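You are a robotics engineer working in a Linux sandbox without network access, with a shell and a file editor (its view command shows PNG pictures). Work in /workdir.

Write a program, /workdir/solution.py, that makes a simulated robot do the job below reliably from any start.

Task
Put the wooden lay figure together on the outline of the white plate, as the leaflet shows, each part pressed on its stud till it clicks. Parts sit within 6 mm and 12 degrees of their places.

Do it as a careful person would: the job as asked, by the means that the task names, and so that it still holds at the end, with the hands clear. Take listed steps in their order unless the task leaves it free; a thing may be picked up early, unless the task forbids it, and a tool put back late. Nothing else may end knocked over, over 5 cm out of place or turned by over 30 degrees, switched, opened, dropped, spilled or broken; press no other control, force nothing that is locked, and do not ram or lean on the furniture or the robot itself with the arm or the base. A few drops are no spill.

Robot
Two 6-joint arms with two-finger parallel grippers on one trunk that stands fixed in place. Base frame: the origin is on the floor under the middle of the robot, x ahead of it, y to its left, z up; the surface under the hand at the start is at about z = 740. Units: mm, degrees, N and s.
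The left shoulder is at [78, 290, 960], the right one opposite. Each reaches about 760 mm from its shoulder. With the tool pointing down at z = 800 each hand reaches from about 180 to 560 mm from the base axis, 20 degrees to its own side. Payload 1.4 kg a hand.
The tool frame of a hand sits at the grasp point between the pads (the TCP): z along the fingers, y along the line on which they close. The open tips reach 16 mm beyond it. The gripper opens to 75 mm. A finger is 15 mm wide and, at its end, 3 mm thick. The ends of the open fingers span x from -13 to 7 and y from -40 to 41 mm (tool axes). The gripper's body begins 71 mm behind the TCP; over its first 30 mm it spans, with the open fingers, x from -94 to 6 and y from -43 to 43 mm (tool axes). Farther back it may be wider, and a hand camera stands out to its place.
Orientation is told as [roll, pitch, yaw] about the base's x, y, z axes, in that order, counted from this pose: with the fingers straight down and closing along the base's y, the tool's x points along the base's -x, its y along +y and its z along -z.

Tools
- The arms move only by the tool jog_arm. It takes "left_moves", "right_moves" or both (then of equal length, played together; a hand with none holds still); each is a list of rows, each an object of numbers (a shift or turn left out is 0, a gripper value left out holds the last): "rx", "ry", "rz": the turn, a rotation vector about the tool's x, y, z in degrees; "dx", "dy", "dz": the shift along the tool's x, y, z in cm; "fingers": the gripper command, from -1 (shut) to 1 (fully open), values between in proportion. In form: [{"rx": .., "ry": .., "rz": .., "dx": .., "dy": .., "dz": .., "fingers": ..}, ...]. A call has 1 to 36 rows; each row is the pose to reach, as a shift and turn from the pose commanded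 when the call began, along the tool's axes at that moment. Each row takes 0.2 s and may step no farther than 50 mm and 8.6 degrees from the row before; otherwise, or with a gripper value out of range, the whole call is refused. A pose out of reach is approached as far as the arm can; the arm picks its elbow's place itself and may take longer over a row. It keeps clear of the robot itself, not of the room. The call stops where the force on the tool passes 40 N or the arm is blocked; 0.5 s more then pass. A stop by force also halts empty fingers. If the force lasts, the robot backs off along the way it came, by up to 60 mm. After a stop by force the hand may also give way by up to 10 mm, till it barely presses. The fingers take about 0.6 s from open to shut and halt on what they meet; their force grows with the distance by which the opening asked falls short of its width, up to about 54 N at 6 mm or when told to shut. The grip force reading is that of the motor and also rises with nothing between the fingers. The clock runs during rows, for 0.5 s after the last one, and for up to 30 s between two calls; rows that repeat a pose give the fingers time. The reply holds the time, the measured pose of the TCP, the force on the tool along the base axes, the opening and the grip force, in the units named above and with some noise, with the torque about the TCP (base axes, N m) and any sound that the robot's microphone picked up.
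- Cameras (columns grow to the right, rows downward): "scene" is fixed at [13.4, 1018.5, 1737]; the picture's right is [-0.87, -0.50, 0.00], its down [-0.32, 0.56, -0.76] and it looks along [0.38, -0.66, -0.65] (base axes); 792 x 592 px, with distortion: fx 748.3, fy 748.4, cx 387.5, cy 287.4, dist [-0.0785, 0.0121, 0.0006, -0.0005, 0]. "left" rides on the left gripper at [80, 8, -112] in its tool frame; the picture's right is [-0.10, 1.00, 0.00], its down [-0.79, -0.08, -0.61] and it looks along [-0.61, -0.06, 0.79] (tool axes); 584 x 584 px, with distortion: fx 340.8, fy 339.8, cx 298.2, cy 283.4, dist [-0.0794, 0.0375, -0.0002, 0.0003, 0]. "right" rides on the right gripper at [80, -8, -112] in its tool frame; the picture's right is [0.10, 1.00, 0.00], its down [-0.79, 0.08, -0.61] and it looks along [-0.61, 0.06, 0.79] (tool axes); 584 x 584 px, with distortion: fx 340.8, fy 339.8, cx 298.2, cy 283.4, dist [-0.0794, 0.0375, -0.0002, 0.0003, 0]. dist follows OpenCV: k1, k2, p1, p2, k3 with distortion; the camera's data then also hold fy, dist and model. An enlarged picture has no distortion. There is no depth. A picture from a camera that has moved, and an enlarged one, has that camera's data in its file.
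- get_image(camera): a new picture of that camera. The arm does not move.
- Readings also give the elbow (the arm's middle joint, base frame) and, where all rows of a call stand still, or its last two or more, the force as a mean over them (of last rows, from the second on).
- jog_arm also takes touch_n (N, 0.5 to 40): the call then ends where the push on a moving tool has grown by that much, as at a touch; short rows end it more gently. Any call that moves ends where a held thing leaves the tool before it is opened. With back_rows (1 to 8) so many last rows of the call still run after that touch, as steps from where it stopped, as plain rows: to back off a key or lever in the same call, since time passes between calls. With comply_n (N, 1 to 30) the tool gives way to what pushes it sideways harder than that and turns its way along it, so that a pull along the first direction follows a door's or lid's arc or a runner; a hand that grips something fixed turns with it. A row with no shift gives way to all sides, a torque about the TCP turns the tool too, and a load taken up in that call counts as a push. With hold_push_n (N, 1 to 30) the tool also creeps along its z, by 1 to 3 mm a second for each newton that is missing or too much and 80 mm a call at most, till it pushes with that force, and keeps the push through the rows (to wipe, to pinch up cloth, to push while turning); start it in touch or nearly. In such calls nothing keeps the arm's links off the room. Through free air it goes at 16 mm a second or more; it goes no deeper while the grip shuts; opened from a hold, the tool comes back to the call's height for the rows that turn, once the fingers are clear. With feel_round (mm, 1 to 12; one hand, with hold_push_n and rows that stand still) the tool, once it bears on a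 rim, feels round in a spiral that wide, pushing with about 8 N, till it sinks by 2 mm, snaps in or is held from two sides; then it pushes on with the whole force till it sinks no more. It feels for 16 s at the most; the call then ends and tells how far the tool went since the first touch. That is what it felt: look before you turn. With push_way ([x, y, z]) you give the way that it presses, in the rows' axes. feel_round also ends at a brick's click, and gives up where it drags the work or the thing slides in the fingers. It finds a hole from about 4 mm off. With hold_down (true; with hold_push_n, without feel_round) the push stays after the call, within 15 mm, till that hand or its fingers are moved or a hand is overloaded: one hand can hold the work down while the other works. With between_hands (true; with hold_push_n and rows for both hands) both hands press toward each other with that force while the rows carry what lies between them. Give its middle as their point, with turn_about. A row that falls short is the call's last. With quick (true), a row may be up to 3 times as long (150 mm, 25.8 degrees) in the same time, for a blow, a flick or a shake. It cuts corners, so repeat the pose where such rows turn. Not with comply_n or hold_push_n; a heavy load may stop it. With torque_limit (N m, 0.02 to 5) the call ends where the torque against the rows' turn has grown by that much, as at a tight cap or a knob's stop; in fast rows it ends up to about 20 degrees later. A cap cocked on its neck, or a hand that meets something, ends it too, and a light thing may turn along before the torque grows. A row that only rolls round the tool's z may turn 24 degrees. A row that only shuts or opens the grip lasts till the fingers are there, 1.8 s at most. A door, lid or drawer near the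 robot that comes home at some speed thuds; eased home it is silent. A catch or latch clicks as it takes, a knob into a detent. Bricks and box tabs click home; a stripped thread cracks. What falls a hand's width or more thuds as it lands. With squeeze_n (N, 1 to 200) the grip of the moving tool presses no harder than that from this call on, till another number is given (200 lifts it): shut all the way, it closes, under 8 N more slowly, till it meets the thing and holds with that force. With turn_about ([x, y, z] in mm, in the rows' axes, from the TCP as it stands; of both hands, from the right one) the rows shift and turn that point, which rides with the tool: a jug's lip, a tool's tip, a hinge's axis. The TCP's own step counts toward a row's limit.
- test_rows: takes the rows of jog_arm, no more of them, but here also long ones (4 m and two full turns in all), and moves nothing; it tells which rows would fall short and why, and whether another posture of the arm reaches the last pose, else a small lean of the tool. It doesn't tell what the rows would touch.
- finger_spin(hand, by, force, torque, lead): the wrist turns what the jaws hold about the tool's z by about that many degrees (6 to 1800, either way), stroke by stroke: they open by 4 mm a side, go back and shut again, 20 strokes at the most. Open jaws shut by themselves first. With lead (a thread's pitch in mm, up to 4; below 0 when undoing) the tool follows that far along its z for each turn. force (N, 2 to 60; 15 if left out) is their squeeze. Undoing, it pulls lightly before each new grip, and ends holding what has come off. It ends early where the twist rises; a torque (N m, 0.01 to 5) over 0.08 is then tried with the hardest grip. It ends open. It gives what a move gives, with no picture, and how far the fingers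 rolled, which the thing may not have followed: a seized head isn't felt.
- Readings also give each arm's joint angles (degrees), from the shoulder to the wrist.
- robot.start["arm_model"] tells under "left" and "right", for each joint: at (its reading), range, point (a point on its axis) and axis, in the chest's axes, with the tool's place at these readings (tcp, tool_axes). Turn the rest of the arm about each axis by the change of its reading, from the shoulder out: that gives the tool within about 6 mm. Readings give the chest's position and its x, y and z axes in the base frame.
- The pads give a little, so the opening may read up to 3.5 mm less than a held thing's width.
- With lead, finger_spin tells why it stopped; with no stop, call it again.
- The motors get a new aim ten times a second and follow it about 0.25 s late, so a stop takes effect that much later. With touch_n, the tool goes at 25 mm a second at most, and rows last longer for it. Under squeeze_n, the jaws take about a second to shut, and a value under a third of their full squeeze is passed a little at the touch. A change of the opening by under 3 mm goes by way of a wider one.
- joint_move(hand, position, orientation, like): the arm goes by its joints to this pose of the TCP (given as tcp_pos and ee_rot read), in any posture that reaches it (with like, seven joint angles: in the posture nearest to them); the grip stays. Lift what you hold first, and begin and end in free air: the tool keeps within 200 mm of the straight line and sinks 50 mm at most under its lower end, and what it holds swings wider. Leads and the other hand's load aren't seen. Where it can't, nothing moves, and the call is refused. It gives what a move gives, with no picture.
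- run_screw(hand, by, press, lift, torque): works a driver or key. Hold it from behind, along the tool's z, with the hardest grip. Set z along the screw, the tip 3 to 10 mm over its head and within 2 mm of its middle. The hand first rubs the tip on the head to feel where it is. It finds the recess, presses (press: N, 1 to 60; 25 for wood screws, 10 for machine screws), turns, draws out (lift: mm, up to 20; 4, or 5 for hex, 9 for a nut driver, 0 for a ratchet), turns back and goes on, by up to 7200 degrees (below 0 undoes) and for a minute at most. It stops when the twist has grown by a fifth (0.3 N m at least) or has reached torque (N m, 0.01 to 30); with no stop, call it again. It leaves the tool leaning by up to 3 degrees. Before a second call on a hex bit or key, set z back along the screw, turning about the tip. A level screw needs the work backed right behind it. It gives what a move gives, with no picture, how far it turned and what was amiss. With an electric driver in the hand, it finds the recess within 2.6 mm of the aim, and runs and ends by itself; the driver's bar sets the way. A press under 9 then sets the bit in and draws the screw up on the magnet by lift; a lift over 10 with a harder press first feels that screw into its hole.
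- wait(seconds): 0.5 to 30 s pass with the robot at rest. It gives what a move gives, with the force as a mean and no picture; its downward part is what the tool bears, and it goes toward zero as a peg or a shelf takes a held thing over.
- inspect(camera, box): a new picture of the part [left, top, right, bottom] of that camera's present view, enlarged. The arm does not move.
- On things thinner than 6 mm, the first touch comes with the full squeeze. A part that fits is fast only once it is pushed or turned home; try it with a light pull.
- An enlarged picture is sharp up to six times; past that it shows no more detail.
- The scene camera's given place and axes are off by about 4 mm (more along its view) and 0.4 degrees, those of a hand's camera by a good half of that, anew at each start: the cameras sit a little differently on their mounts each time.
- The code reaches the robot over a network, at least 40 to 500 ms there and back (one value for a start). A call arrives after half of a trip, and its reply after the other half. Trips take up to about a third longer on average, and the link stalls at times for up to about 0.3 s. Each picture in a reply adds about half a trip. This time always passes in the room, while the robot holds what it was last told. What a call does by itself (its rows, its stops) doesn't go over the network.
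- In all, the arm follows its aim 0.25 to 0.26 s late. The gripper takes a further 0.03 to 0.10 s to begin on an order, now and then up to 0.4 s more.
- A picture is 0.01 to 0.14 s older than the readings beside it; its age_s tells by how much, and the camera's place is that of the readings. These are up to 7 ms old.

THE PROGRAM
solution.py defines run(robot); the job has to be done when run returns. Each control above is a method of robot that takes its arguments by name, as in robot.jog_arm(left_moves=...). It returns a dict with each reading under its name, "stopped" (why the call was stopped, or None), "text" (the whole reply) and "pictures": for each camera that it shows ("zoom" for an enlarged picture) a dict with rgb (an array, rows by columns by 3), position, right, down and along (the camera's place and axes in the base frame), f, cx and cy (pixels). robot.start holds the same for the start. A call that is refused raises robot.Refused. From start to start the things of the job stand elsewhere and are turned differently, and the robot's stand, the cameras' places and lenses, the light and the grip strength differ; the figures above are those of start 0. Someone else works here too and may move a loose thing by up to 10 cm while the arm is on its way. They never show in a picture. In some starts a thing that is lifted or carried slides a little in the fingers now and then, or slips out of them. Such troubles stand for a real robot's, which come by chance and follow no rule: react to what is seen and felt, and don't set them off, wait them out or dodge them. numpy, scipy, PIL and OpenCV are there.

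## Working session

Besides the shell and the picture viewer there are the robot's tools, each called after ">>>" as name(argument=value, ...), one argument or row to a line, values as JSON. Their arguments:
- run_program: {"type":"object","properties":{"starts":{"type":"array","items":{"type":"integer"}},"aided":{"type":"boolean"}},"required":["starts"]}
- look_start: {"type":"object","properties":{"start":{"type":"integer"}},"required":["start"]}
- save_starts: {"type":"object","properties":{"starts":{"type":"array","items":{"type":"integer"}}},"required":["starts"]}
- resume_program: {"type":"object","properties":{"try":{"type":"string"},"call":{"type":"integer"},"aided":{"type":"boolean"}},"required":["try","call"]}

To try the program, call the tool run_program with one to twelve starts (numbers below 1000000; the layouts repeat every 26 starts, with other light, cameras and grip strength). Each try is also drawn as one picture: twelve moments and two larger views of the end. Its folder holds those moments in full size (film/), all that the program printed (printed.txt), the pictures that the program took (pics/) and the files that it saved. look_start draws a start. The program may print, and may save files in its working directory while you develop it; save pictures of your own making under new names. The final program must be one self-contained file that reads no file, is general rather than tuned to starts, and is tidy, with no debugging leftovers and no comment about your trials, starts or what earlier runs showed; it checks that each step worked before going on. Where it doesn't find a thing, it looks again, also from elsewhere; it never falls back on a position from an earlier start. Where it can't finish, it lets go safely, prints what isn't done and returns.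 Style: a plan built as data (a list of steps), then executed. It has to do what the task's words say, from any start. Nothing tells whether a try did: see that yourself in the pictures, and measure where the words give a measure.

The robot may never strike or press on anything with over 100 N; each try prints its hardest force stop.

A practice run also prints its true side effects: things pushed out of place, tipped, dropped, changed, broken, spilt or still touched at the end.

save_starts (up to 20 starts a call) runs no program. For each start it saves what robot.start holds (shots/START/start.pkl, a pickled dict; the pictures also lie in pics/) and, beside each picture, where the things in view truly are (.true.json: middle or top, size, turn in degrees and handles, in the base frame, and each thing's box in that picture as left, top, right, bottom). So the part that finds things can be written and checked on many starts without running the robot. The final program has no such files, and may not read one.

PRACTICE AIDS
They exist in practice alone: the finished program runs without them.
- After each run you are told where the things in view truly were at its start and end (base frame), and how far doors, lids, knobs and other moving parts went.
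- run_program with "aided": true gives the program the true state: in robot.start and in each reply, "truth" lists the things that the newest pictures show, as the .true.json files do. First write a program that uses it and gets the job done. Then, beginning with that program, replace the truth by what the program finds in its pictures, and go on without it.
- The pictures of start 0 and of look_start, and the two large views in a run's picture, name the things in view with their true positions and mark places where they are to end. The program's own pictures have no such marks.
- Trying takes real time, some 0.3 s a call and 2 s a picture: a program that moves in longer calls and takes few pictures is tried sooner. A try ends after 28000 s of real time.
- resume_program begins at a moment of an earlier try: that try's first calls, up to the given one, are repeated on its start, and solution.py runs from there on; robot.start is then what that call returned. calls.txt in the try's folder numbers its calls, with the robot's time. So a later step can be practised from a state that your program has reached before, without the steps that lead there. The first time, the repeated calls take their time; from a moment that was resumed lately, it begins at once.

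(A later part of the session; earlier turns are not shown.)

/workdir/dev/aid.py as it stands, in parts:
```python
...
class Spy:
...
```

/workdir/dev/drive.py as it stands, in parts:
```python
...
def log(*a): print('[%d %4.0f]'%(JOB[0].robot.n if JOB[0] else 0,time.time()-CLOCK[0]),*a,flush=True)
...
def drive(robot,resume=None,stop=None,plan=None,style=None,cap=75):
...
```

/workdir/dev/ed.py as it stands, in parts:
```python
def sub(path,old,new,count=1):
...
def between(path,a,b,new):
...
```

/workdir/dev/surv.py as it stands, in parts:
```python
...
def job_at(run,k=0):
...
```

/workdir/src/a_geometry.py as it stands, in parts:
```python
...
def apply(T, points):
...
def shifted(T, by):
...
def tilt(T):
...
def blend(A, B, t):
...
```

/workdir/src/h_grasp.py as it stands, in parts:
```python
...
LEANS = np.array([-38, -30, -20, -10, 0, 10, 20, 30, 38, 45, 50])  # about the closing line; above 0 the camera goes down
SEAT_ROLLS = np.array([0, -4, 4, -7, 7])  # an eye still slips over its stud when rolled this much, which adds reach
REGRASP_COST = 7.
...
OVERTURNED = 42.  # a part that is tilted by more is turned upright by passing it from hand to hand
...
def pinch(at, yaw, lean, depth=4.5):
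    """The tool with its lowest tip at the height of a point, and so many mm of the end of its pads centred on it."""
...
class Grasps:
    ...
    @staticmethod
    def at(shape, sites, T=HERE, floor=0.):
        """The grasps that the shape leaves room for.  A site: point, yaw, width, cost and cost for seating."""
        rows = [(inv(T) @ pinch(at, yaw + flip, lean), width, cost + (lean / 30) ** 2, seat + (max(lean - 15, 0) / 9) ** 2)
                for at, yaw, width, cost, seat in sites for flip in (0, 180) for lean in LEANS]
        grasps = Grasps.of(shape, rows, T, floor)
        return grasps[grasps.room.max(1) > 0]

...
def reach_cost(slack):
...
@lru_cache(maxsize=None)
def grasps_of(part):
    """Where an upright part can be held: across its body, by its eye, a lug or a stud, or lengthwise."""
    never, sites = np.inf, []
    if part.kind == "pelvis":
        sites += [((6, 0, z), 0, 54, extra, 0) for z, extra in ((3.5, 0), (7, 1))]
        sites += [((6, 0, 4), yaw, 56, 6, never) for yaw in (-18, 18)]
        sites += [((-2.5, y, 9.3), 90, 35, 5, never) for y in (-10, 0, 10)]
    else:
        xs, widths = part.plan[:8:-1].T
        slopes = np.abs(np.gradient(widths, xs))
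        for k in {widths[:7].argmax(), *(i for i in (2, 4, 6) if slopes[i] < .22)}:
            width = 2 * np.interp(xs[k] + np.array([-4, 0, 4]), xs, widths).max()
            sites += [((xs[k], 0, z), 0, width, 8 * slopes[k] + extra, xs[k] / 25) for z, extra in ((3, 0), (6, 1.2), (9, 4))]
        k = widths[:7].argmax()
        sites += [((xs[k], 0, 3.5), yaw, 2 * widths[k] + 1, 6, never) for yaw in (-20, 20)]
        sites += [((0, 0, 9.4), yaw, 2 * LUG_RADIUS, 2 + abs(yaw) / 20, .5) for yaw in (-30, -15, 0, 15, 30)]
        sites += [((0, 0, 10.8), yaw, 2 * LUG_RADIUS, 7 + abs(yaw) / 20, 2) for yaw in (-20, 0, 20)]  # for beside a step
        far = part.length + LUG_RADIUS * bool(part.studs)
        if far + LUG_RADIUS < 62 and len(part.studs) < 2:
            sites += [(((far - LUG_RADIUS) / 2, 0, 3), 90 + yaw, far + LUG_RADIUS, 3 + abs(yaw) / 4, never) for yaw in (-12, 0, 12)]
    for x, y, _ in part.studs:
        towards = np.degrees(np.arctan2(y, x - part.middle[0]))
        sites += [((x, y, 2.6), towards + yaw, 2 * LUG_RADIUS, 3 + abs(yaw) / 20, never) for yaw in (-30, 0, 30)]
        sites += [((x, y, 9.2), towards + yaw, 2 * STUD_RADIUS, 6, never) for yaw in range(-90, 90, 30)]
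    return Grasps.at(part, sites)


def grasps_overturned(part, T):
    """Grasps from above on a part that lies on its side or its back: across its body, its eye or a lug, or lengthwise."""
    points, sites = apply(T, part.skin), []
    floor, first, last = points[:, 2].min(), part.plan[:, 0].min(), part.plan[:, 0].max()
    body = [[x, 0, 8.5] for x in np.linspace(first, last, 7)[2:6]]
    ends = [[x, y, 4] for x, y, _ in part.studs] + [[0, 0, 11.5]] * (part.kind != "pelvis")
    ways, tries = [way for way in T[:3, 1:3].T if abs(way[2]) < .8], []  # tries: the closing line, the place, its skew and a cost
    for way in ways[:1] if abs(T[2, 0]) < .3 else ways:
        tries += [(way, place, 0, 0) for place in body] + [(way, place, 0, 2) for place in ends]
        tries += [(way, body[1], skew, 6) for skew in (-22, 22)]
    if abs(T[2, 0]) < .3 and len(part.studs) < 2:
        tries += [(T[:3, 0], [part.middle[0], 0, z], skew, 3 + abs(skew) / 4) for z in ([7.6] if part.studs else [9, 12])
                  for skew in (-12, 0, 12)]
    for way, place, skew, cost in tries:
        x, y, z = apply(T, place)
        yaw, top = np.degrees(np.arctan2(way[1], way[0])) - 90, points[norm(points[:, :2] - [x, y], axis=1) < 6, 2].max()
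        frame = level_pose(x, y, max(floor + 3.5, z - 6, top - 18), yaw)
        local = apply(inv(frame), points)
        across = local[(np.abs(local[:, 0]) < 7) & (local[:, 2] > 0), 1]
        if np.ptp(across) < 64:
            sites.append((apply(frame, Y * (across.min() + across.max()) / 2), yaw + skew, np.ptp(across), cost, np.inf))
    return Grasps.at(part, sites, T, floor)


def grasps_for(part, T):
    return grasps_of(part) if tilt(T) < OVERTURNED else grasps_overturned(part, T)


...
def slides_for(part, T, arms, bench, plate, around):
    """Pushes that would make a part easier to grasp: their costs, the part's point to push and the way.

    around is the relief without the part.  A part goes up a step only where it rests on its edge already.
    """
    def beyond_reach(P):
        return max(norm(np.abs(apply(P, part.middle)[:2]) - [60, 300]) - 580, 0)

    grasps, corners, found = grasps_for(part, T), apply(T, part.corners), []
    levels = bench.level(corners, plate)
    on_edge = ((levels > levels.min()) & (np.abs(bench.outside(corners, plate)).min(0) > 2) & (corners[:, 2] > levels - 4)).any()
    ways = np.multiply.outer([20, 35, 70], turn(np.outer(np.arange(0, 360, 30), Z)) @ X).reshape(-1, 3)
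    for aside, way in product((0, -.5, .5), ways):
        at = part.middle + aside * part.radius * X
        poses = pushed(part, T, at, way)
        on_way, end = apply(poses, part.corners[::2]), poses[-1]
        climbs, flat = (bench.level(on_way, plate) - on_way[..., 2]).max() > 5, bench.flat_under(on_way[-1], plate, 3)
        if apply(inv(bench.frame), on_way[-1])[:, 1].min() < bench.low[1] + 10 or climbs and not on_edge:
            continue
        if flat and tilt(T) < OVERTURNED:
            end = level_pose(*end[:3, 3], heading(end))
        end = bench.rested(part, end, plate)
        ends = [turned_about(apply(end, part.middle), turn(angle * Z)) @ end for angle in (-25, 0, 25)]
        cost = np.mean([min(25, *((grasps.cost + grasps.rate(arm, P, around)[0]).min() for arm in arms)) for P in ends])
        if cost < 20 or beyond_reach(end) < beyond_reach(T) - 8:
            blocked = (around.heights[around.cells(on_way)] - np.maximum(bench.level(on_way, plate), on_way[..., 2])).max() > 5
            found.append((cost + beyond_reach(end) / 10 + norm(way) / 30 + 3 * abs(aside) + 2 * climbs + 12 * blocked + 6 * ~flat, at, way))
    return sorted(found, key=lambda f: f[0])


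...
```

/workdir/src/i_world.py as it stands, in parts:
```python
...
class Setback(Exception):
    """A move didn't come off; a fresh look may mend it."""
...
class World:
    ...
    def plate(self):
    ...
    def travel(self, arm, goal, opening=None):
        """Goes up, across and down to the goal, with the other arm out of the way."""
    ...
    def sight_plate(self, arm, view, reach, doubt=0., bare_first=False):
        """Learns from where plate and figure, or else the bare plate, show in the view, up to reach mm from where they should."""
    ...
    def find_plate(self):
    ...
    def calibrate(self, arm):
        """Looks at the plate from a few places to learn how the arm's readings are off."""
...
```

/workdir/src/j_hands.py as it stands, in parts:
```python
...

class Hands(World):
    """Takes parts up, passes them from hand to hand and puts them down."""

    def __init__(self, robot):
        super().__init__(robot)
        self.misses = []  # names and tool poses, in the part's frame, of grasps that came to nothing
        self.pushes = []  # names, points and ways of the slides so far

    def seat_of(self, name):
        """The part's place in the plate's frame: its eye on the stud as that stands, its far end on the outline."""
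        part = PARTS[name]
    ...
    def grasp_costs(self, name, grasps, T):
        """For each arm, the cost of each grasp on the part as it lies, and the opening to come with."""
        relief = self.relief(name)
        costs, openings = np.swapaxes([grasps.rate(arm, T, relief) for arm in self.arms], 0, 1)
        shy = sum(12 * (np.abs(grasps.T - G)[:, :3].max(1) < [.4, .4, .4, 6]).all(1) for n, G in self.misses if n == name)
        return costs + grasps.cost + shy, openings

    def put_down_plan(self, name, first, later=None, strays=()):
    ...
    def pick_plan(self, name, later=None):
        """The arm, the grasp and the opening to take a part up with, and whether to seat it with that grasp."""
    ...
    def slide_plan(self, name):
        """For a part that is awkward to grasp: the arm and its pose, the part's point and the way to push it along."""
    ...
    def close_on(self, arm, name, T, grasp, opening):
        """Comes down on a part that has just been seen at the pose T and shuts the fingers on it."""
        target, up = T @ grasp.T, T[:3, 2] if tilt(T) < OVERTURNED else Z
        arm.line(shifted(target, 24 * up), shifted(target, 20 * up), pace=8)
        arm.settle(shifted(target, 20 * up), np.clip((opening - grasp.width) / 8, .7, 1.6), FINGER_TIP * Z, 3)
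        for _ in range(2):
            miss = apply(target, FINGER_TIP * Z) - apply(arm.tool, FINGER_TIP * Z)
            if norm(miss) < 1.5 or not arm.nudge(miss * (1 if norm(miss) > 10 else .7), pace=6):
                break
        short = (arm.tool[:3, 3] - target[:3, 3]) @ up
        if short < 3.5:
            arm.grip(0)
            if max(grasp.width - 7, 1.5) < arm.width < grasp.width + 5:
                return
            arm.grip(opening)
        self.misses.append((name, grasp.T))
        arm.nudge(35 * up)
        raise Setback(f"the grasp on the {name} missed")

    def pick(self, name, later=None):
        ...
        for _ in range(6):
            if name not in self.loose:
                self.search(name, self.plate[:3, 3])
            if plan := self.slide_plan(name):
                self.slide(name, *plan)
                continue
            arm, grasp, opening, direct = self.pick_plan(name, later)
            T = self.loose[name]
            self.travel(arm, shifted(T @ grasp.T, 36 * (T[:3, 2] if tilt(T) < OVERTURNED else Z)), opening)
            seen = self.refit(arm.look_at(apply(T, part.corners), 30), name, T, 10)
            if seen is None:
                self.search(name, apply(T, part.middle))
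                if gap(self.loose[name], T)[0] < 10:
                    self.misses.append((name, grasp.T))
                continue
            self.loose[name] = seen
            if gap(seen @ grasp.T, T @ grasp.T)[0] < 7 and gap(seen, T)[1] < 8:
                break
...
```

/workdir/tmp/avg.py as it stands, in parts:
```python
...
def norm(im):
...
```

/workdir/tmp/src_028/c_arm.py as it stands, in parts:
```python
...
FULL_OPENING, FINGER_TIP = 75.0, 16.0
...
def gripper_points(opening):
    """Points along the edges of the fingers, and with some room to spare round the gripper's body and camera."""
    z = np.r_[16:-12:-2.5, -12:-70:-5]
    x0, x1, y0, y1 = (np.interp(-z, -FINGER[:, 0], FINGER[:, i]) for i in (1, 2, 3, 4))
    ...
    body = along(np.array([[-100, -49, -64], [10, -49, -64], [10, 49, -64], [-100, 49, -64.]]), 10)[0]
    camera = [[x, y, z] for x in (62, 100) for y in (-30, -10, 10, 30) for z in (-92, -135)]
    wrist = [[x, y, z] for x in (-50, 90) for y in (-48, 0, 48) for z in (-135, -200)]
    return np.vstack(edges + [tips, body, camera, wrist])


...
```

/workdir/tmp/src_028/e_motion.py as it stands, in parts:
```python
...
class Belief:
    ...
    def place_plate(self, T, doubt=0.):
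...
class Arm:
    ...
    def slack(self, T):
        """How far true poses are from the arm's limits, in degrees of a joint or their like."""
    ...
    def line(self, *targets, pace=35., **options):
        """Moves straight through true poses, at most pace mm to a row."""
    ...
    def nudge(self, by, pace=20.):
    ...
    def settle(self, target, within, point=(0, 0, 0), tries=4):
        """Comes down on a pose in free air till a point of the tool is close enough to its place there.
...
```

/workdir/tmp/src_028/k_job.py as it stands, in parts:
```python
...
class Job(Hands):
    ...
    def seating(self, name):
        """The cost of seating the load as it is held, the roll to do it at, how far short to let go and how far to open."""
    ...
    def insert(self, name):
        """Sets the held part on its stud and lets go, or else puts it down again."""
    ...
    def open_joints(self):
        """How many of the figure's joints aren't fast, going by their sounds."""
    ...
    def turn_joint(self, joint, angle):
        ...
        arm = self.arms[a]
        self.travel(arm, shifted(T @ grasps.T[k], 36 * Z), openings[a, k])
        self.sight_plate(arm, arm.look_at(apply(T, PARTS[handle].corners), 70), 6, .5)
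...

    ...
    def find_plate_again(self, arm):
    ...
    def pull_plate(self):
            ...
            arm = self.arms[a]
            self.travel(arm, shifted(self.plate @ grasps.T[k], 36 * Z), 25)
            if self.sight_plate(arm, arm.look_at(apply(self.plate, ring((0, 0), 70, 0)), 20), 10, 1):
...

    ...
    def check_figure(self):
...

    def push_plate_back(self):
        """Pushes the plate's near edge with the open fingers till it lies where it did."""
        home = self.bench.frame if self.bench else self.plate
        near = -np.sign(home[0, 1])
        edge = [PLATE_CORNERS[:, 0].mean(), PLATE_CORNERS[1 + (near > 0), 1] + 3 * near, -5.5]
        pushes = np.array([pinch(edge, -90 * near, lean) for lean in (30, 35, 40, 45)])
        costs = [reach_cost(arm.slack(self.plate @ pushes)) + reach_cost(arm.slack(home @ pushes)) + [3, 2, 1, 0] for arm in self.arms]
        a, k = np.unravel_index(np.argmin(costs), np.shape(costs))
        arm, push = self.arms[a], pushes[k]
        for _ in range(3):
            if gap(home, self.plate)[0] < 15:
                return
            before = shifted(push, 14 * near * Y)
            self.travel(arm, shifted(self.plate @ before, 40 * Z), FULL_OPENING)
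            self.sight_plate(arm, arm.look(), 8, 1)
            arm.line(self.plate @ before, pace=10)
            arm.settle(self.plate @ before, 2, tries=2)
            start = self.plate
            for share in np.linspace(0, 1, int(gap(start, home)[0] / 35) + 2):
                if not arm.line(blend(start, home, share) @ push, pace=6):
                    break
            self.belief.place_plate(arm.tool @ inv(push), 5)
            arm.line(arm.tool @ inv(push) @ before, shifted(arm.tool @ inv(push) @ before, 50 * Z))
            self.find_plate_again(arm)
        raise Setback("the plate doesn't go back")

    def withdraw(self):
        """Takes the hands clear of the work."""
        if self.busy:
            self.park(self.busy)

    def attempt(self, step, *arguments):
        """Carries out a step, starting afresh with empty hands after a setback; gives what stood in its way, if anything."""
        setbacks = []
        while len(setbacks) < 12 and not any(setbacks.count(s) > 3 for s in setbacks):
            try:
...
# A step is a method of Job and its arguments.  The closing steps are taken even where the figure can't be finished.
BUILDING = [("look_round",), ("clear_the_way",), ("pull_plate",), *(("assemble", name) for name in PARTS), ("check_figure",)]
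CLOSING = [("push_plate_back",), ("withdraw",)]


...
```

View /workdir/runs/030_start23/film/11_316s.png

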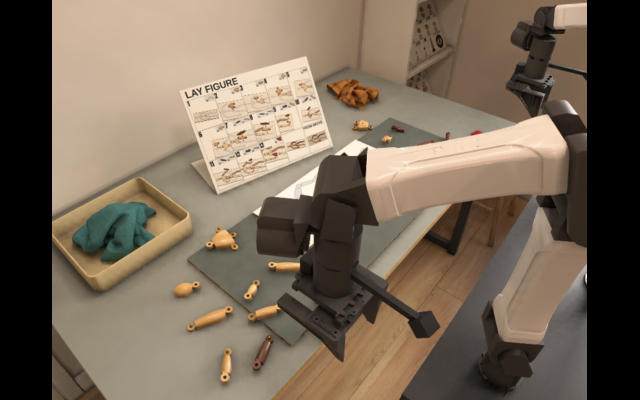

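```bash
cd /workdir; sed -n 1,60p src/b_kit.py; sed -n 195,264p src/b_kit.py
```

```text
# ------------------------------------------------------------------------------------------------- the kit

LUG_RADIUS, LUG_TOP, EYE_BOTTOM, EYE_TOP, HOLE_RADIUS = 8.0, 7.5, 7.7, 15.5, 3.25
STUD_RADIUS, STUD_TOP, PLATE_STUD_TOP, BODY_START = 2.95, 15.0, 17.0, 9.5
PLATE_CORNERS = np.array([[-226, -95.6], [243.8, -95.6], [243.8, 99], [-226, 99]])
PELVIS_PLAN = np.array([[-20, 17], [-20, -17], [6, -27], [15, -24], [15, 24], [6, 27]])

# Bodies: half widths at nine even stations; height at the start, the highest point and the end; the share of
# the height up to which the sides stand upright.
BODIES = {
    "waist": ([11, 12, 12.7, 13, 13, 13, 12.7, 12, 11], (17.6, 19, 17.6), .48),
    "chest": ([14, 17.1, 20, 22.8, 25, 26.3, 26.9, 26.7, 26], (18, 22, 20), .5),
    "neck": ([7.4, 7.2, 7.05, 7, 7, 7, 7.05, 7.2, 7.4], (17, 17, 17), .47),
    "head": ([7, 10.5, 12.9, 14.3, 14.9, 14.7, 13.9, 11.4, 7.2], (18, 22, 18), .44),
    "thigh": ([9.5, 11.1, 11.9, 11.8, 11.5, 10.8, 10, 9.1, 8], (18, 20, 16.8), .51),
    "shin": ([8.1, 9.4, 10, 9.8, 9.5, 8.8, 8, 7.2, 6.45], (16.7, 18, 15.6), .52),
    "foot": ([7, 7.85, 8.45, 8.8, 8.95, 8.7, 7.9, 6.4, 4.1], (15.2, 16, 14), .58),
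    "upper arm": ([8, 8.8, 9.3, 9.45, 9.35, 9.1, 8.75, 8.15, 7.5], (16.7, 18, 16.2), .52),
    "forearm": ([7.05, 7.85, 8.35, 8.45, 8.15, 7.65, 7.2, 6.6, 6], (15.8, 17, 14.9), .59),
    "hand": ([6, 7, 7.75, 8, 8, 8, 7.75, 7, 6], (14, 16, 14), .59),
    "bag": ([12, 12.95, 13.9, 14.75, 15.6, 16.3, 16.9, 17.5, 18], (14.8, 16, 16), .65),
}

# The leaflet, step by step: the part, what it is pressed onto, where its eye and its far end lie on the outline
# (origin at the plate's stud, x towards the feet), and where its own studs stand.
LEAFLET = [
    ("wooden pelvis", None, (0, 0), (25, 0), [(-30, 0), (25, -18), (25, 18)]),
    ("wooden waist", "wooden pelvis", (-30, 0), (-66, 2), [(-66, 2)]),
    ("wooden chest", "wooden waist", (-66, 2), (-130, 3), [(-130, 3), (-112, -36), (-112, 41)]),
    ("wooden neck", "wooden chest", (-130, 3), (-160, 1), [(-160, 1)]),
    ("wooden head", "wooden neck", (-160, 1), (-207, -2), []),
    ("dark thigh", "wooden pelvis", (25, 18), (103, 44), [(103, 44)]),
    ("pale thigh", "wooden pelvis", (25, -18), (106, -31), [(106, -31)]),
    ("dark shin", "dark thigh", (103, 44), (184, 34), [(184, 34)]),
    ("pale shin", "pale thigh", (106, -31), (188, -36), [(188, -36)]),
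    ("dark foot", "dark shin", (184, 34), (222, 45), []),
    ("pale foot", "pale shin", (188, -36), (225, -50), []),
    ("dark upper arm", "wooden chest", (-112, 41), (-64, 80), [(-64, 80)]),
    ("pale upper arm", "wooden chest", (-112, -36), (-62, -72), [(-62, -72)]),
    ("dark forearm", "dark upper arm", (-64, 80), (-13, 62), [(-13, 62)]),
    ("pale forearm", "pale upper arm", (-62, -72), (-8, -68), [(-8, -68)]),
    ("dark hand", "dark forearm", (-13, 62), (23, 72), []),
    ("pale hand", "pale forearm", (-8, -68), (34, -68), [(34, -68)]),
    ("red bag", "pale hand", (34, -68), (73, -68), []),
]

RIM, CREASE, LINE, BORDER = range(4)  # kinds of contour: against the background, within a part, printed, the plate's edge


def ring(centre, radius, z, n=28):
    a = np.arange(n) * 2 * np.pi / n
    return np.c_[centre[0] + radius * np.cos(a), centre[1] + radius * np.sin(a), np.full(n, z)]


def prism(plan, z0, z1):
    return np.array([[*p[:2], z] for p in plan for z in (z0, z1)], float)


def bar(a, b, z0, z1):
    side = 5 * np.cross(Z, unit([*(b - a)[:2], 0]))[:2]
            front, anywhere = solid.crossed(lifted, eye, -.05)
            seen[others[front]] = False
            rim[others[anywhere]] = False
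        edge = edge[seen]
        return Contour.of(edge[:, :3], edge[:, 3:6], edge[:, 6:9] + edge[:, 9:12], np.where(rim[seen], RIM, CREASE),
                          edge[:, 12], eye)


class Part(Shape):
    """A part in its own frame: the origin under its eye, x along it, z up."""

    def __init__(self, name, parent, eye, end, studs):
        self.name, self.parent = name, parent
        shade, self.kind = name.split(" ", 1)
        self.colour = "pale" if shade == "wooden" else shade
        way = np.subtract(end, eye)
        self.length = norm(way)
        self.seat = pose(turn(Z * np.degrees(np.arctan2(way[1], way[0]))), [*eye, 0])
        self.studs = [apply(inv(self.seat), [*s, 0]) for s in studs]
        if self.kind == "pelvis":
            self.plan, hole = PELVIS_PLAN, (0, 20)
            top = self.plan.mean(0) + .8 * (self.plan - self.plan.mean(0))
            pieces = [np.vstack([prism(self.plan, 0, 15.2), prism(top, 20, 20)])]
        else:
            widths, heights, upright = BODIES[self.kind]
            xs = np.linspace(BODY_START, self.length - (BODY_START if studs else 0), 9)
            self.plan = np.vstack([np.c_[xs, np.negative(widths)], np.c_[xs, widths][::-1]])
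            hole = EYE_BOTTOM, EYE_TOP
            pieces = [self.body(xs, np.array(widths), heights, upright),
                      prism(ring((0, 0), LUG_RADIUS, 0), EYE_BOTTOM, EYE_TOP), bar(4 * X, 11.5 * X, EYE_BOTTOM, EYE_TOP)]
        for at in self.studs:
            inwards = -np.sign(at[1]) * Y if abs(at[1]) > 30 else -np.sign(at[0]) * X
            pieces += [prism(ring(at, LUG_RADIUS, 0), 0, LUG_TOP), stud(at, LUG_TOP, STUD_TOP),
                       bar(at, at + 16 * inwards, 0, LUG_TOP)]
        super().__init__(pieces, hole)

    @staticmethod
    def body(xs, widths, heights, upright):
        peak = widths.argmax()
        ends = np.where(np.arange(9) < peak, 0, -1)
        swell = (widths - widths[ends]) / np.maximum(widths[peak] - widths[ends], 1e-6)
        low = np.array(heights)[ends]
        arc, sections = np.linspace(0, np.pi, 11), []
        for x, w, h in zip(xs, widths, low + swell.clip(0, 1) * (heights[1] - low)):
            dome = h * (upright + (1 - upright) * np.sin(arc))
            sections += [np.c_[np.full(11, x), w * np.cos(arc), dome], [[x, w, 0], [x, -w, 0]]]
        return np.vstack(sections)


class Plate(Shape):
    """The white plate: its printed outline, its edges and its stud."""

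    def __init__(self, parts):
        super().__init__([stud((0, 0), 0, PLATE_STUD_TOP)])
        self.figures = [apply(p.seat, np.c_[p.plan, np.zeros(len(p.plan))]) for p in parts]
        self.figures += [ring(p.seat[:2, 3], 7.92, 0, 36) for p in parts]
        lines = [along(f, 1.5) for f in self.figures]
        border = along(np.c_[PLATE_CORNERS, np.zeros(4)], 3)
        self.points, self.tangents = (np.vstack(x) for x in zip(*lines, border))
        self.kinds = np.where(np.arange(len(self.points)) < len(self.points) - len(border[0]), LINE, BORDER)

    def contour(self, eye):
        return Contour.of(self.points, self.tangents, np.cross(self.tangents, Z), self.kinds,
                          np.full(len(self.points), 1.5), eye)


PARTS = {row[0]: Part(*row) for row in LEAFLET}
PLATE = Plate(PARTS.values())
```

```bash
cd /workdir; cat > dev/camtest.py <<'E'
from drive import *
def cam(s):
    for arm in s.arms:
        for lean in (45,56,62,70):
            p=s.plate[:3,3]+[62,110*SIDE[arm.hand],0]
            T=pinch(p+Z*(8+2.6*max(lean-52,0)),0,lean,.3)
            s.travel(arm,shifted(T,25*Z),20); arm.line(T,pace=6); arm.settle(T,1,tries=2); f0=arm.force[2]; out=[]
            for i in range(24):
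                arm.nudge(-1.5*Z,pace=1.5); t=arm.tool; tip=apply(t,[6.5,0,16])[2]-PLATE_TOP; c=(t@arm.camera)[2,3]-PLATE_TOP
                out.append('%.1f/%.1f/%.1f'%(tip,c,arm.force[2]-f0))
                if arm.force[2]-f0>5: break
            log(arm.hand,lean,'lean %.1f'%np.degrees(np.arcsin(t[0,2])),'cam',arm.camera[:3,3],*out[-9:]); arm.nudge(40*Z)
def look(s):
    s.find_plate()
    for arm in s.arms: s.calibrate(arm)
Job.cam=cam; Job.look=look
TEST=[('look',),('cam',),('withdraw',)]
E
cat > solution.py <<'E'
import sys; sys.path.insert(0,'/workdir/dev')
from camtest import *
def run(robot): drive(robot,plan=TEST,cap=30)
E
```

```text
(no output)
```

>>> run_program(
  starts=[23],
)

```text
start 23: the program ran to its end; ended at 204 s after 155 calls; force stops 0; side effects: none; picture: runs/033_start23/film.png
truly, at the start (base frame, mm): wooden pelvis middle [770.0, -342.0, 750.0], turned 25.0 degrees; wooden waist middle [652.0, -311.0, 758.0], turned 92.0 degrees; wooden chest middle [708.0, 351.0, 760.0], turned 80.0 degrees; wooden neck middle [369.0, 383.0, 750.0], turned 170.0 degrees; wooden head middle [658.0, 492.0, 751.0], turned -123.0 degrees; pale thigh middle [369.0, 226.0, 750.0], turned -80.0 degrees; pale shin middle [524.0, 301.0, 758.0], turned -135.0 degrees; pale foot middle [405.0, 316.0, 757.0], turned 68.0 degrees; pale upper arm middle [479.0, 423.0, 758.0], turned 96.0 degrees; pale forearm middle [452.0, 25.0, 757.0], turned 176.0 degrees; pale hand middle [452.0, 145.0, 757.0], turned -180.0 degrees; dark thigh middle [452.0, -166.0, 759.0], turned 162.0 degrees; dark shin middle [494.0, -447.0, 758.0], turned -60.0 degrees; dark foot middle [373.0, -73.0, 748.0], turned -126.0 degrees; dark upper arm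 middle [452.0, -105.0, 758.0], turned 141.0 degrees; dark forearm middle [386.0, -355.0, 756.0], turned 33.0 degrees
truly, at the end (base frame, mm): wooden pelvis middle [770.0, -342.0, 750.0], turned 25.0 degrees; wooden waist middle [652.0, -311.0, 758.0], turned 92.0 degrees; wooden chest middle [708.0, 351.0, 760.0], turned 80.0 degrees; wooden neck middle [369.0, 383.0, 750.0], turned 170.0 degrees; wooden head middle [658.0, 492.0, 751.0], turned -123.0 degrees; pale thigh middle [369.0, 226.0, 750.0], turned -80.0 degrees; pale shin middle [524.0, 301.0, 758.0], turned -135.0 degrees; pale foot middle [405.0, 316.0, 757.0], turned 68.0 degrees; pale upper arm middle [479.0, 423.0, 758.0], turned 96.0 degrees; pale forearm middle [452.0, 25.0, 757.0], turned 176.0 degrees; pale hand middle [452.0, 145.0, 757.0], turned -180.0 degrees; dark thigh middle [452.0, -166.0, 759.0], turned 162.0 degrees; dark shin middle [494.0, -447.0, 758.0], turned -60.0 degrees; dark foot middle [373.0, -73.0, 748.0], turned -126.0 degrees; dark upper arm middle [452.0, -105.0, 758.0], turned 141.0 degrees; dark forearm middle [385.0, -355.0, 755.0], turned 33.0 degrees
step 2 placed 0 open 0 snaps 0 pops 0 off 0.0 mm 0.0 deg calls 155 real 126 cpu 3 mem 157
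```

```bash
cd /workdir; grep -E "lean|!!" runs/033_start23/log.txt | cut -c1-250
```

```text
[37   34] left 45 lean 50.2 cam [  79.3    6.4 -112.9] -0.2/34.0/1.6 -0.8/33.0/2.5 -0.8/31.4/2.3 -0.9/30.8/3.1 -1.1/29.3/3.9 -0.9/28.5/4.8 -1.0/26.8/5.0 -1.1/26.0/5.0 -1.4/25.0/5.4
[55   47] left 56 lean 55.8 cam [  79.3    6.4 -112.9] 10.3/22.1/0.9 7.0/19.0/0.4 6.8/18.8/1.7 5.5/17.5/1.4 4.0/16.0/1.8 2.9/14.9/1.8 0.8/12.8/1.9 0.1/12.4/2.9 -0.1/12.2/6.5
[71   58] left 62 lean 62.0 cam [  79.3    6.4 -112.9] 27.2/23.5/0.2 25.8/22.1/1.5 24.8/20.9/-0.5 22.4/18.7/0.8 21.8/17.9/0.4 21.1/17.2/1.2 19.2/15.3/0.8 17.8/13.9/2.4 17.1/13.4/5.1
[86   68] left 70 lean 70.1 cam [  79.3    6.4 -112.9] 50.6/25.6/0.3 48.8/24.1/-0.3 46.0/21.5/0.3 44.6/20.1/-0.6 43.4/18.9/0.0 42.3/17.6/-0.2 41.2/16.5/0.6 40.9/16.2/3.0 39.8/15.3/6.2
[104   87] right 45 lean 48.8 cam [  74.9   -6.7 -107.2] 0.8/37.8/1.5 0.5/34.9/0.5 0.9/34.8/2.3 0.4/33.9/2.0 -0.1/33.4/2.2 -0.4/32.1/2.9 -0.2/31.6/4.0 -0.2/30.0/2.9 -0.6/29.0/5.1
[122  102] right 56 lean 56.2 cam [  74.9   -6.7 -107.2] 11.9/23.0/0.0 10.0/21.1/-1.1 7.9/19.2/-0.6 7.3/18.6/-0.9 5.9/17.0/-0.7 3.4/15.0/-0.5 2.5/13.9/1.0 2.1/13.4/1.2 1.3/13.1/5.4
[138  112] right 62 lean 61.6 cam [  74.9   -6.7 -107.2] 23.7/21.9/-0.4 23.0/21.2/-0.8 22.5/20.2/-1.7 21.2/18.9/-1.2 18.6/16.5/0.1 18.7/16.4/-0.4 17.3/15.2/1.5 16.0/14.4/4.7 15.7/14.1/6.3
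[153  123] right 70 lean 69.4 cam [  74.9   -6.7 -107.2] 48.6/27.6/-0.7 47.2/26.2/-0.6 45.8/24.8/-1.0 42.3/21.5/-0.5 42.1/21.3/-0.1 41.3/20.1/-0.4 39.9/18.9/-0.7 38.4/17.8/4.5 38.0/17.2/7.4
```

```bash
cd /workdir; cp -r src tmp/src_030; python - <<'E'
import sys; sys.path.insert(0,'/workdir/dev')
from ed import *
sub('c_arm.py','''    camera = [[x, y, z] for x in (62, 100) for y in (-30, -10, 10, 30) for z in (-92, -135)]
''','''    camera = [[x, y, z] for x, z in ((62, -96), (94, -100), (108, -118), (84, -140)) for y in (-30, -10, 10, 30)]
''')
sub('h_grasp.py','''SEAT_ROLLS = ''','''FAR_LEANS = np.array([46, 50, 53])  # for the utmost reach; at the last the camera all but touches the board
SEAT_ROLLS = ''')
sub('h_grasp.py','''    def at(shape, sites, T=HERE, floor=0.):
        """The grasps that the shape leaves room for.  A site: point, yaw, width, cost and cost for seating."""
        rows = [(inv(T) @ pinch(at, yaw + flip, lean), width, cost + (lean / 30) ** 2, seat + (max(lean - 15, 0) / 9) ** 2)
                for at, yaw, width, cost, seat in sites for flip in (0, 180) for lean in LEANS]
''','''    def at(shape, sites, T=HERE, floor=0., far=False):
        """The grasps that the shape leaves room for.  A site: point, yaw, width, cost and cost for seating."""
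        ways = [*product((0, 180), LEANS), *far * [*product((-10, 0, 10, 170, 180, 190), FAR_LEANS)]]
        rows = [(inv(T) @ pinch(at, yaw + way, lean), width, cost + (lean / 30) ** 2 + (way % 180 > 0),
                 seat + (max(lean - 15, 0) / 9) ** 2) for at, yaw, width, cost, seat in sites for way, lean in ways]
''')
sub('h_grasp.py','''def grasps_of(part):''','''def grasps_of(part, far=False):''')
sub('h_grasp.py','''        sites += [((x, y, 9.2), towards + yaw, 2 * STUD_RADIUS, 6, never) for yaw in range(-90, 90, 30)]
    return Grasps.at(part, sites)
''','''        sites += [((x, y, z), towards + yaw, 2 * STUD_RADIUS, cost, never) for yaw in range(-90, 90, 30)
                  for z, cost in ((9.2, 6), (10.6, 8))[:1 + far]]
    return Grasps.at(part, sites, far=far)
''')
sub('h_grasp.py','''def grasps_overturned(part, T):''','''def grasps_overturned(part, T, far):''')
sub('h_grasp.py','''    return Grasps.at(part, sites, T, floor)


def grasps_for(part, T):
    return grasps_of(part) if tilt(T) < OVERTURNED else grasps_overturned(part, T)
''','''    return Grasps.at(part, sites, T, floor, far)


def beyond_easy_reach(part, T):
    return max(norm(np.abs(apply(T, part.middle)[:2]) - [60, 300]) - 580, 0)


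def grasps_for(part, T):
    far = bool(beyond_easy_reach(part, T) > 50)
    return grasps_of(part, far) if tilt(T) < OVERTURNED else grasps_overturned(part, T, far)


def upwards(T):
    """The way from which a part at this pose is approached."""
    return T[:3, 2] if tilt(T) < OVERTURNED else Z
''')
sub('h_grasp.py','''    def beyond_reach(P):
        return max(norm(np.abs(apply(P, part.middle)[:2]) - [60, 300]) - 580, 0)

''','')
sub('h_grasp.py','''        if cost < 20 or beyond_reach(end) < beyond_reach(T) - 8:
''','''        distance = beyond_easy_reach(part, end)
        if cost < 20 or distance < beyond_easy_reach(part, T) - 8:
''')
sub('h_grasp.py','''cost + beyond_reach(end) / 10 +''','''cost + distance / 10 +''')
sub('j_hands.py','''        return costs + grasps.cost + shy, openings
''','''        approachable = [arm.slack(shifted(T @ grasps.T, HOVER * upwards(T))) > 0 for arm in self.arms]
        return np.where(approachable, costs + grasps.cost + shy, np.inf), openings
''')
sub('j_hands.py','''

class Hands(World):''','''
HOVER = 36.  # over a grasp, from where the part is looked at once more


class Hands(World):''')
sub('j_hands.py','''        target, up = T @ grasp.T, T[:3, 2] if tilt(T) < OVERTURNED else Z
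''','''        target, up = T @ grasp.T, upwards(T)
''')
sub('j_hands.py','''            self.travel(arm, shifted(T @ grasp.T, 36 * (T[:3, 2] if tilt(T) < OVERTURNED else Z)), opening)
''','''            self.misses.append((name, grasp.T))  # stays if the arm doesn't get there
            self.travel(arm, shifted(T @ grasp.T, HOVER * upwards(T)), opening)
            self.misses.pop()
''')
sub('k_job.py','shifted(T @ grasps.T[k], 36 * Z)','shifted(T @ grasps.T[k], HOVER * Z)')
sub('k_job.py','shifted(self.plate @ grasps.T[k], 36 * Z)','shifted(self.plate @ grasps.T[k], HOVER * Z)')
between('k_job.py','    def push_plate_back(self):','    def withdraw(self):','''    def push_plate_back(self):
        """Pushes the plate's near edge with the ends of the open fingers till it lies where it did."""
        home = self.bench.frame if self.bench else self.plate
        near = -np.sign(home[0, 1])
        edge = [PLATE_CORNERS[:, 0].mean(), PLATE_CORNERS[1 + (near > 0), 1] + 3 * near, -4.3]
        pushes = np.array([pinch(edge, -90 * near, lean) for lean in (30, 35, 40, 45)])
        costs = [reach_cost(arm.slack(self.plate @ pushes)) + reach_cost(arm.slack(home @ pushes)) + [9, 5, 2, 0] for arm in self.arms]
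        a, k = np.unravel_index(np.argmin(costs), np.shape(costs))
        arm, push = self.arms[a], pushes[k]
        before = shifted(push, 14 * near * Y)
        for _ in range(5):
            if gap(home, self.plate)[0] < 15:
                return
            self.travel(arm, shifted(self.plate @ before, 40 * Z), FULL_OPENING)
            self.sight_plate(arm, arm.look(), 8, 1)
            arm.line(self.plate @ before, pace=10)
            arm.settle(self.plate @ before, 1, FINGER_TIP * Z, 3)
            start, sounds = self.plate, len(self.sounds)
            for share in np.linspace(0, 1, int(gap(start, home)[0] / 16) + 2):
                target = blend(start, home, share) @ push
                moved = arm.line(target, pace=6)
                miss = apply(target, FINGER_TIP * Z) - apply(arm.tool, FINGER_TIP * Z)
                if not moved or norm(miss) > 11 or abs(miss[2]) > 3.3 or len(self.sounds) > sounds:
                    break  # the fingers have caught on the board, or are about to ride up on the plate
            self.belief.place_plate(arm.tool @ inv(push), 5)
            arm.line(arm.tool @ inv(push) @ before, shifted(arm.tool @ inv(push) @ before, 50 * Z))
            self.find_plate_again(arm)
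        raise Setback("the plate doesn't go back")

    def secure_figure(self):
        """Mends the figure if a joint has popped open since it was checked."""
        if self.open_joints() > 0:
            self.check_figure()

''')
sub('k_job.py','''BUILDING = [("look_round",), ("clear_the_way",), ("pull_plate",), *(("assemble", name) for name in PARTS), ("check_figure",)]
''','''BUILDING = [("look_round",), ("clear_the_way",), ("pull_plate",), *(("assemble", name) for name in PARTS),
            ("check_figure",), ("push_plate_back",), ("secure_figure",)]
''')
E
cat > tmp/t12.py <<'E'
import sys,warnings; sys.path.insert(0,'/workdir/dev'); warnings.simplefilter('ignore')
from surv import *
for run,k,n in (('030_start23',2,'wooden pelvis'),('030_start9',17,'dark hand'),('030_start9',9,'pale foot'),('030_start14',3,'wooden waist'),('030_start20',9,'dark shin'),('030_start2',17,'dark hand')):
    job=job_at(run,k); T=job.loose[n]; p=PARTS[n]; t=time.process_time()
    g=grasps_for(p,T); c=job.grasp_costs(n,g,T)[0]; print(run,n,apply(T,p.middle),len(g.T),np.sort(c.ravel())[:6],'%.1fs'%(time.process_time()-t))
    sp=job.slide_plan(n); print('  slide',sp and (sp[2]-p.middle,sp[3]),'%.1fs'%(time.process_time()-t))
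    if np.isfinite(c).any():
        arm,gr,o,d=job.pick_plan(n); G=T@gr.T; print('  pick',arm.hand,gr.width,o,d,apply(G,16*Z),(100*G[:3,2]).round(),'slack %.1f'%arm.slack(G),'%.1fs'%(time.process_time()-t))
E
python tmp/t12.py
```

```text
030_start23 wooden pelvis [ 767.5 -345.9  751.4] 417 [25.6  inf  inf  inf  inf  inf] 0.4s
  slide None 0.7s
  pick right 5.9 10.9 False [ 747.5 -356.9  757.2] [ 80.   6. -60.] slack 3.3 1.3sTraceback (most recent call last):
  File "/workdir/tmp/t12.py", line 5, in <module>
    g=grasps_for(p,T); c=job.grasp_costs(n,g,T)[0]; print(run,n,apply(T,p.middle),len(g.T),np.sort(c.ravel())[:6],'%.1fs'%(time.process_time()-t))
  File "/workdir/src/h_grasp.py", line 208, in grasps_for
    return grasps_of(part, far) if tilt(T) < OVERTURNED else grasps_overturned(part, T, far)
           ~~~~~~~~~^^^^^^^^^^^
  File "/workdir/src/h_grasp.py", line 175, in grasps_of
    return Grasps.at(part, sites, far=far)
           ~~~~~~~~~^^^^^^^^^^^^^^^^^^^^^^
  File "/workdir/src/h_grasp.py", line 103, in at
    ways = [*product((0, 180), LEANS), *far * [*product((-10, 0, 10, 170, 180, 190), FAR_LEANS)]]
                                        ~~~~^~~~~~~~~~~~~~~~~~~~~~~~~~~~~~~~~~~~~~~~~~~~~~~~~~~~
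TypeError: can't multiply sequence by non-int of type 'numpy.float64'
```

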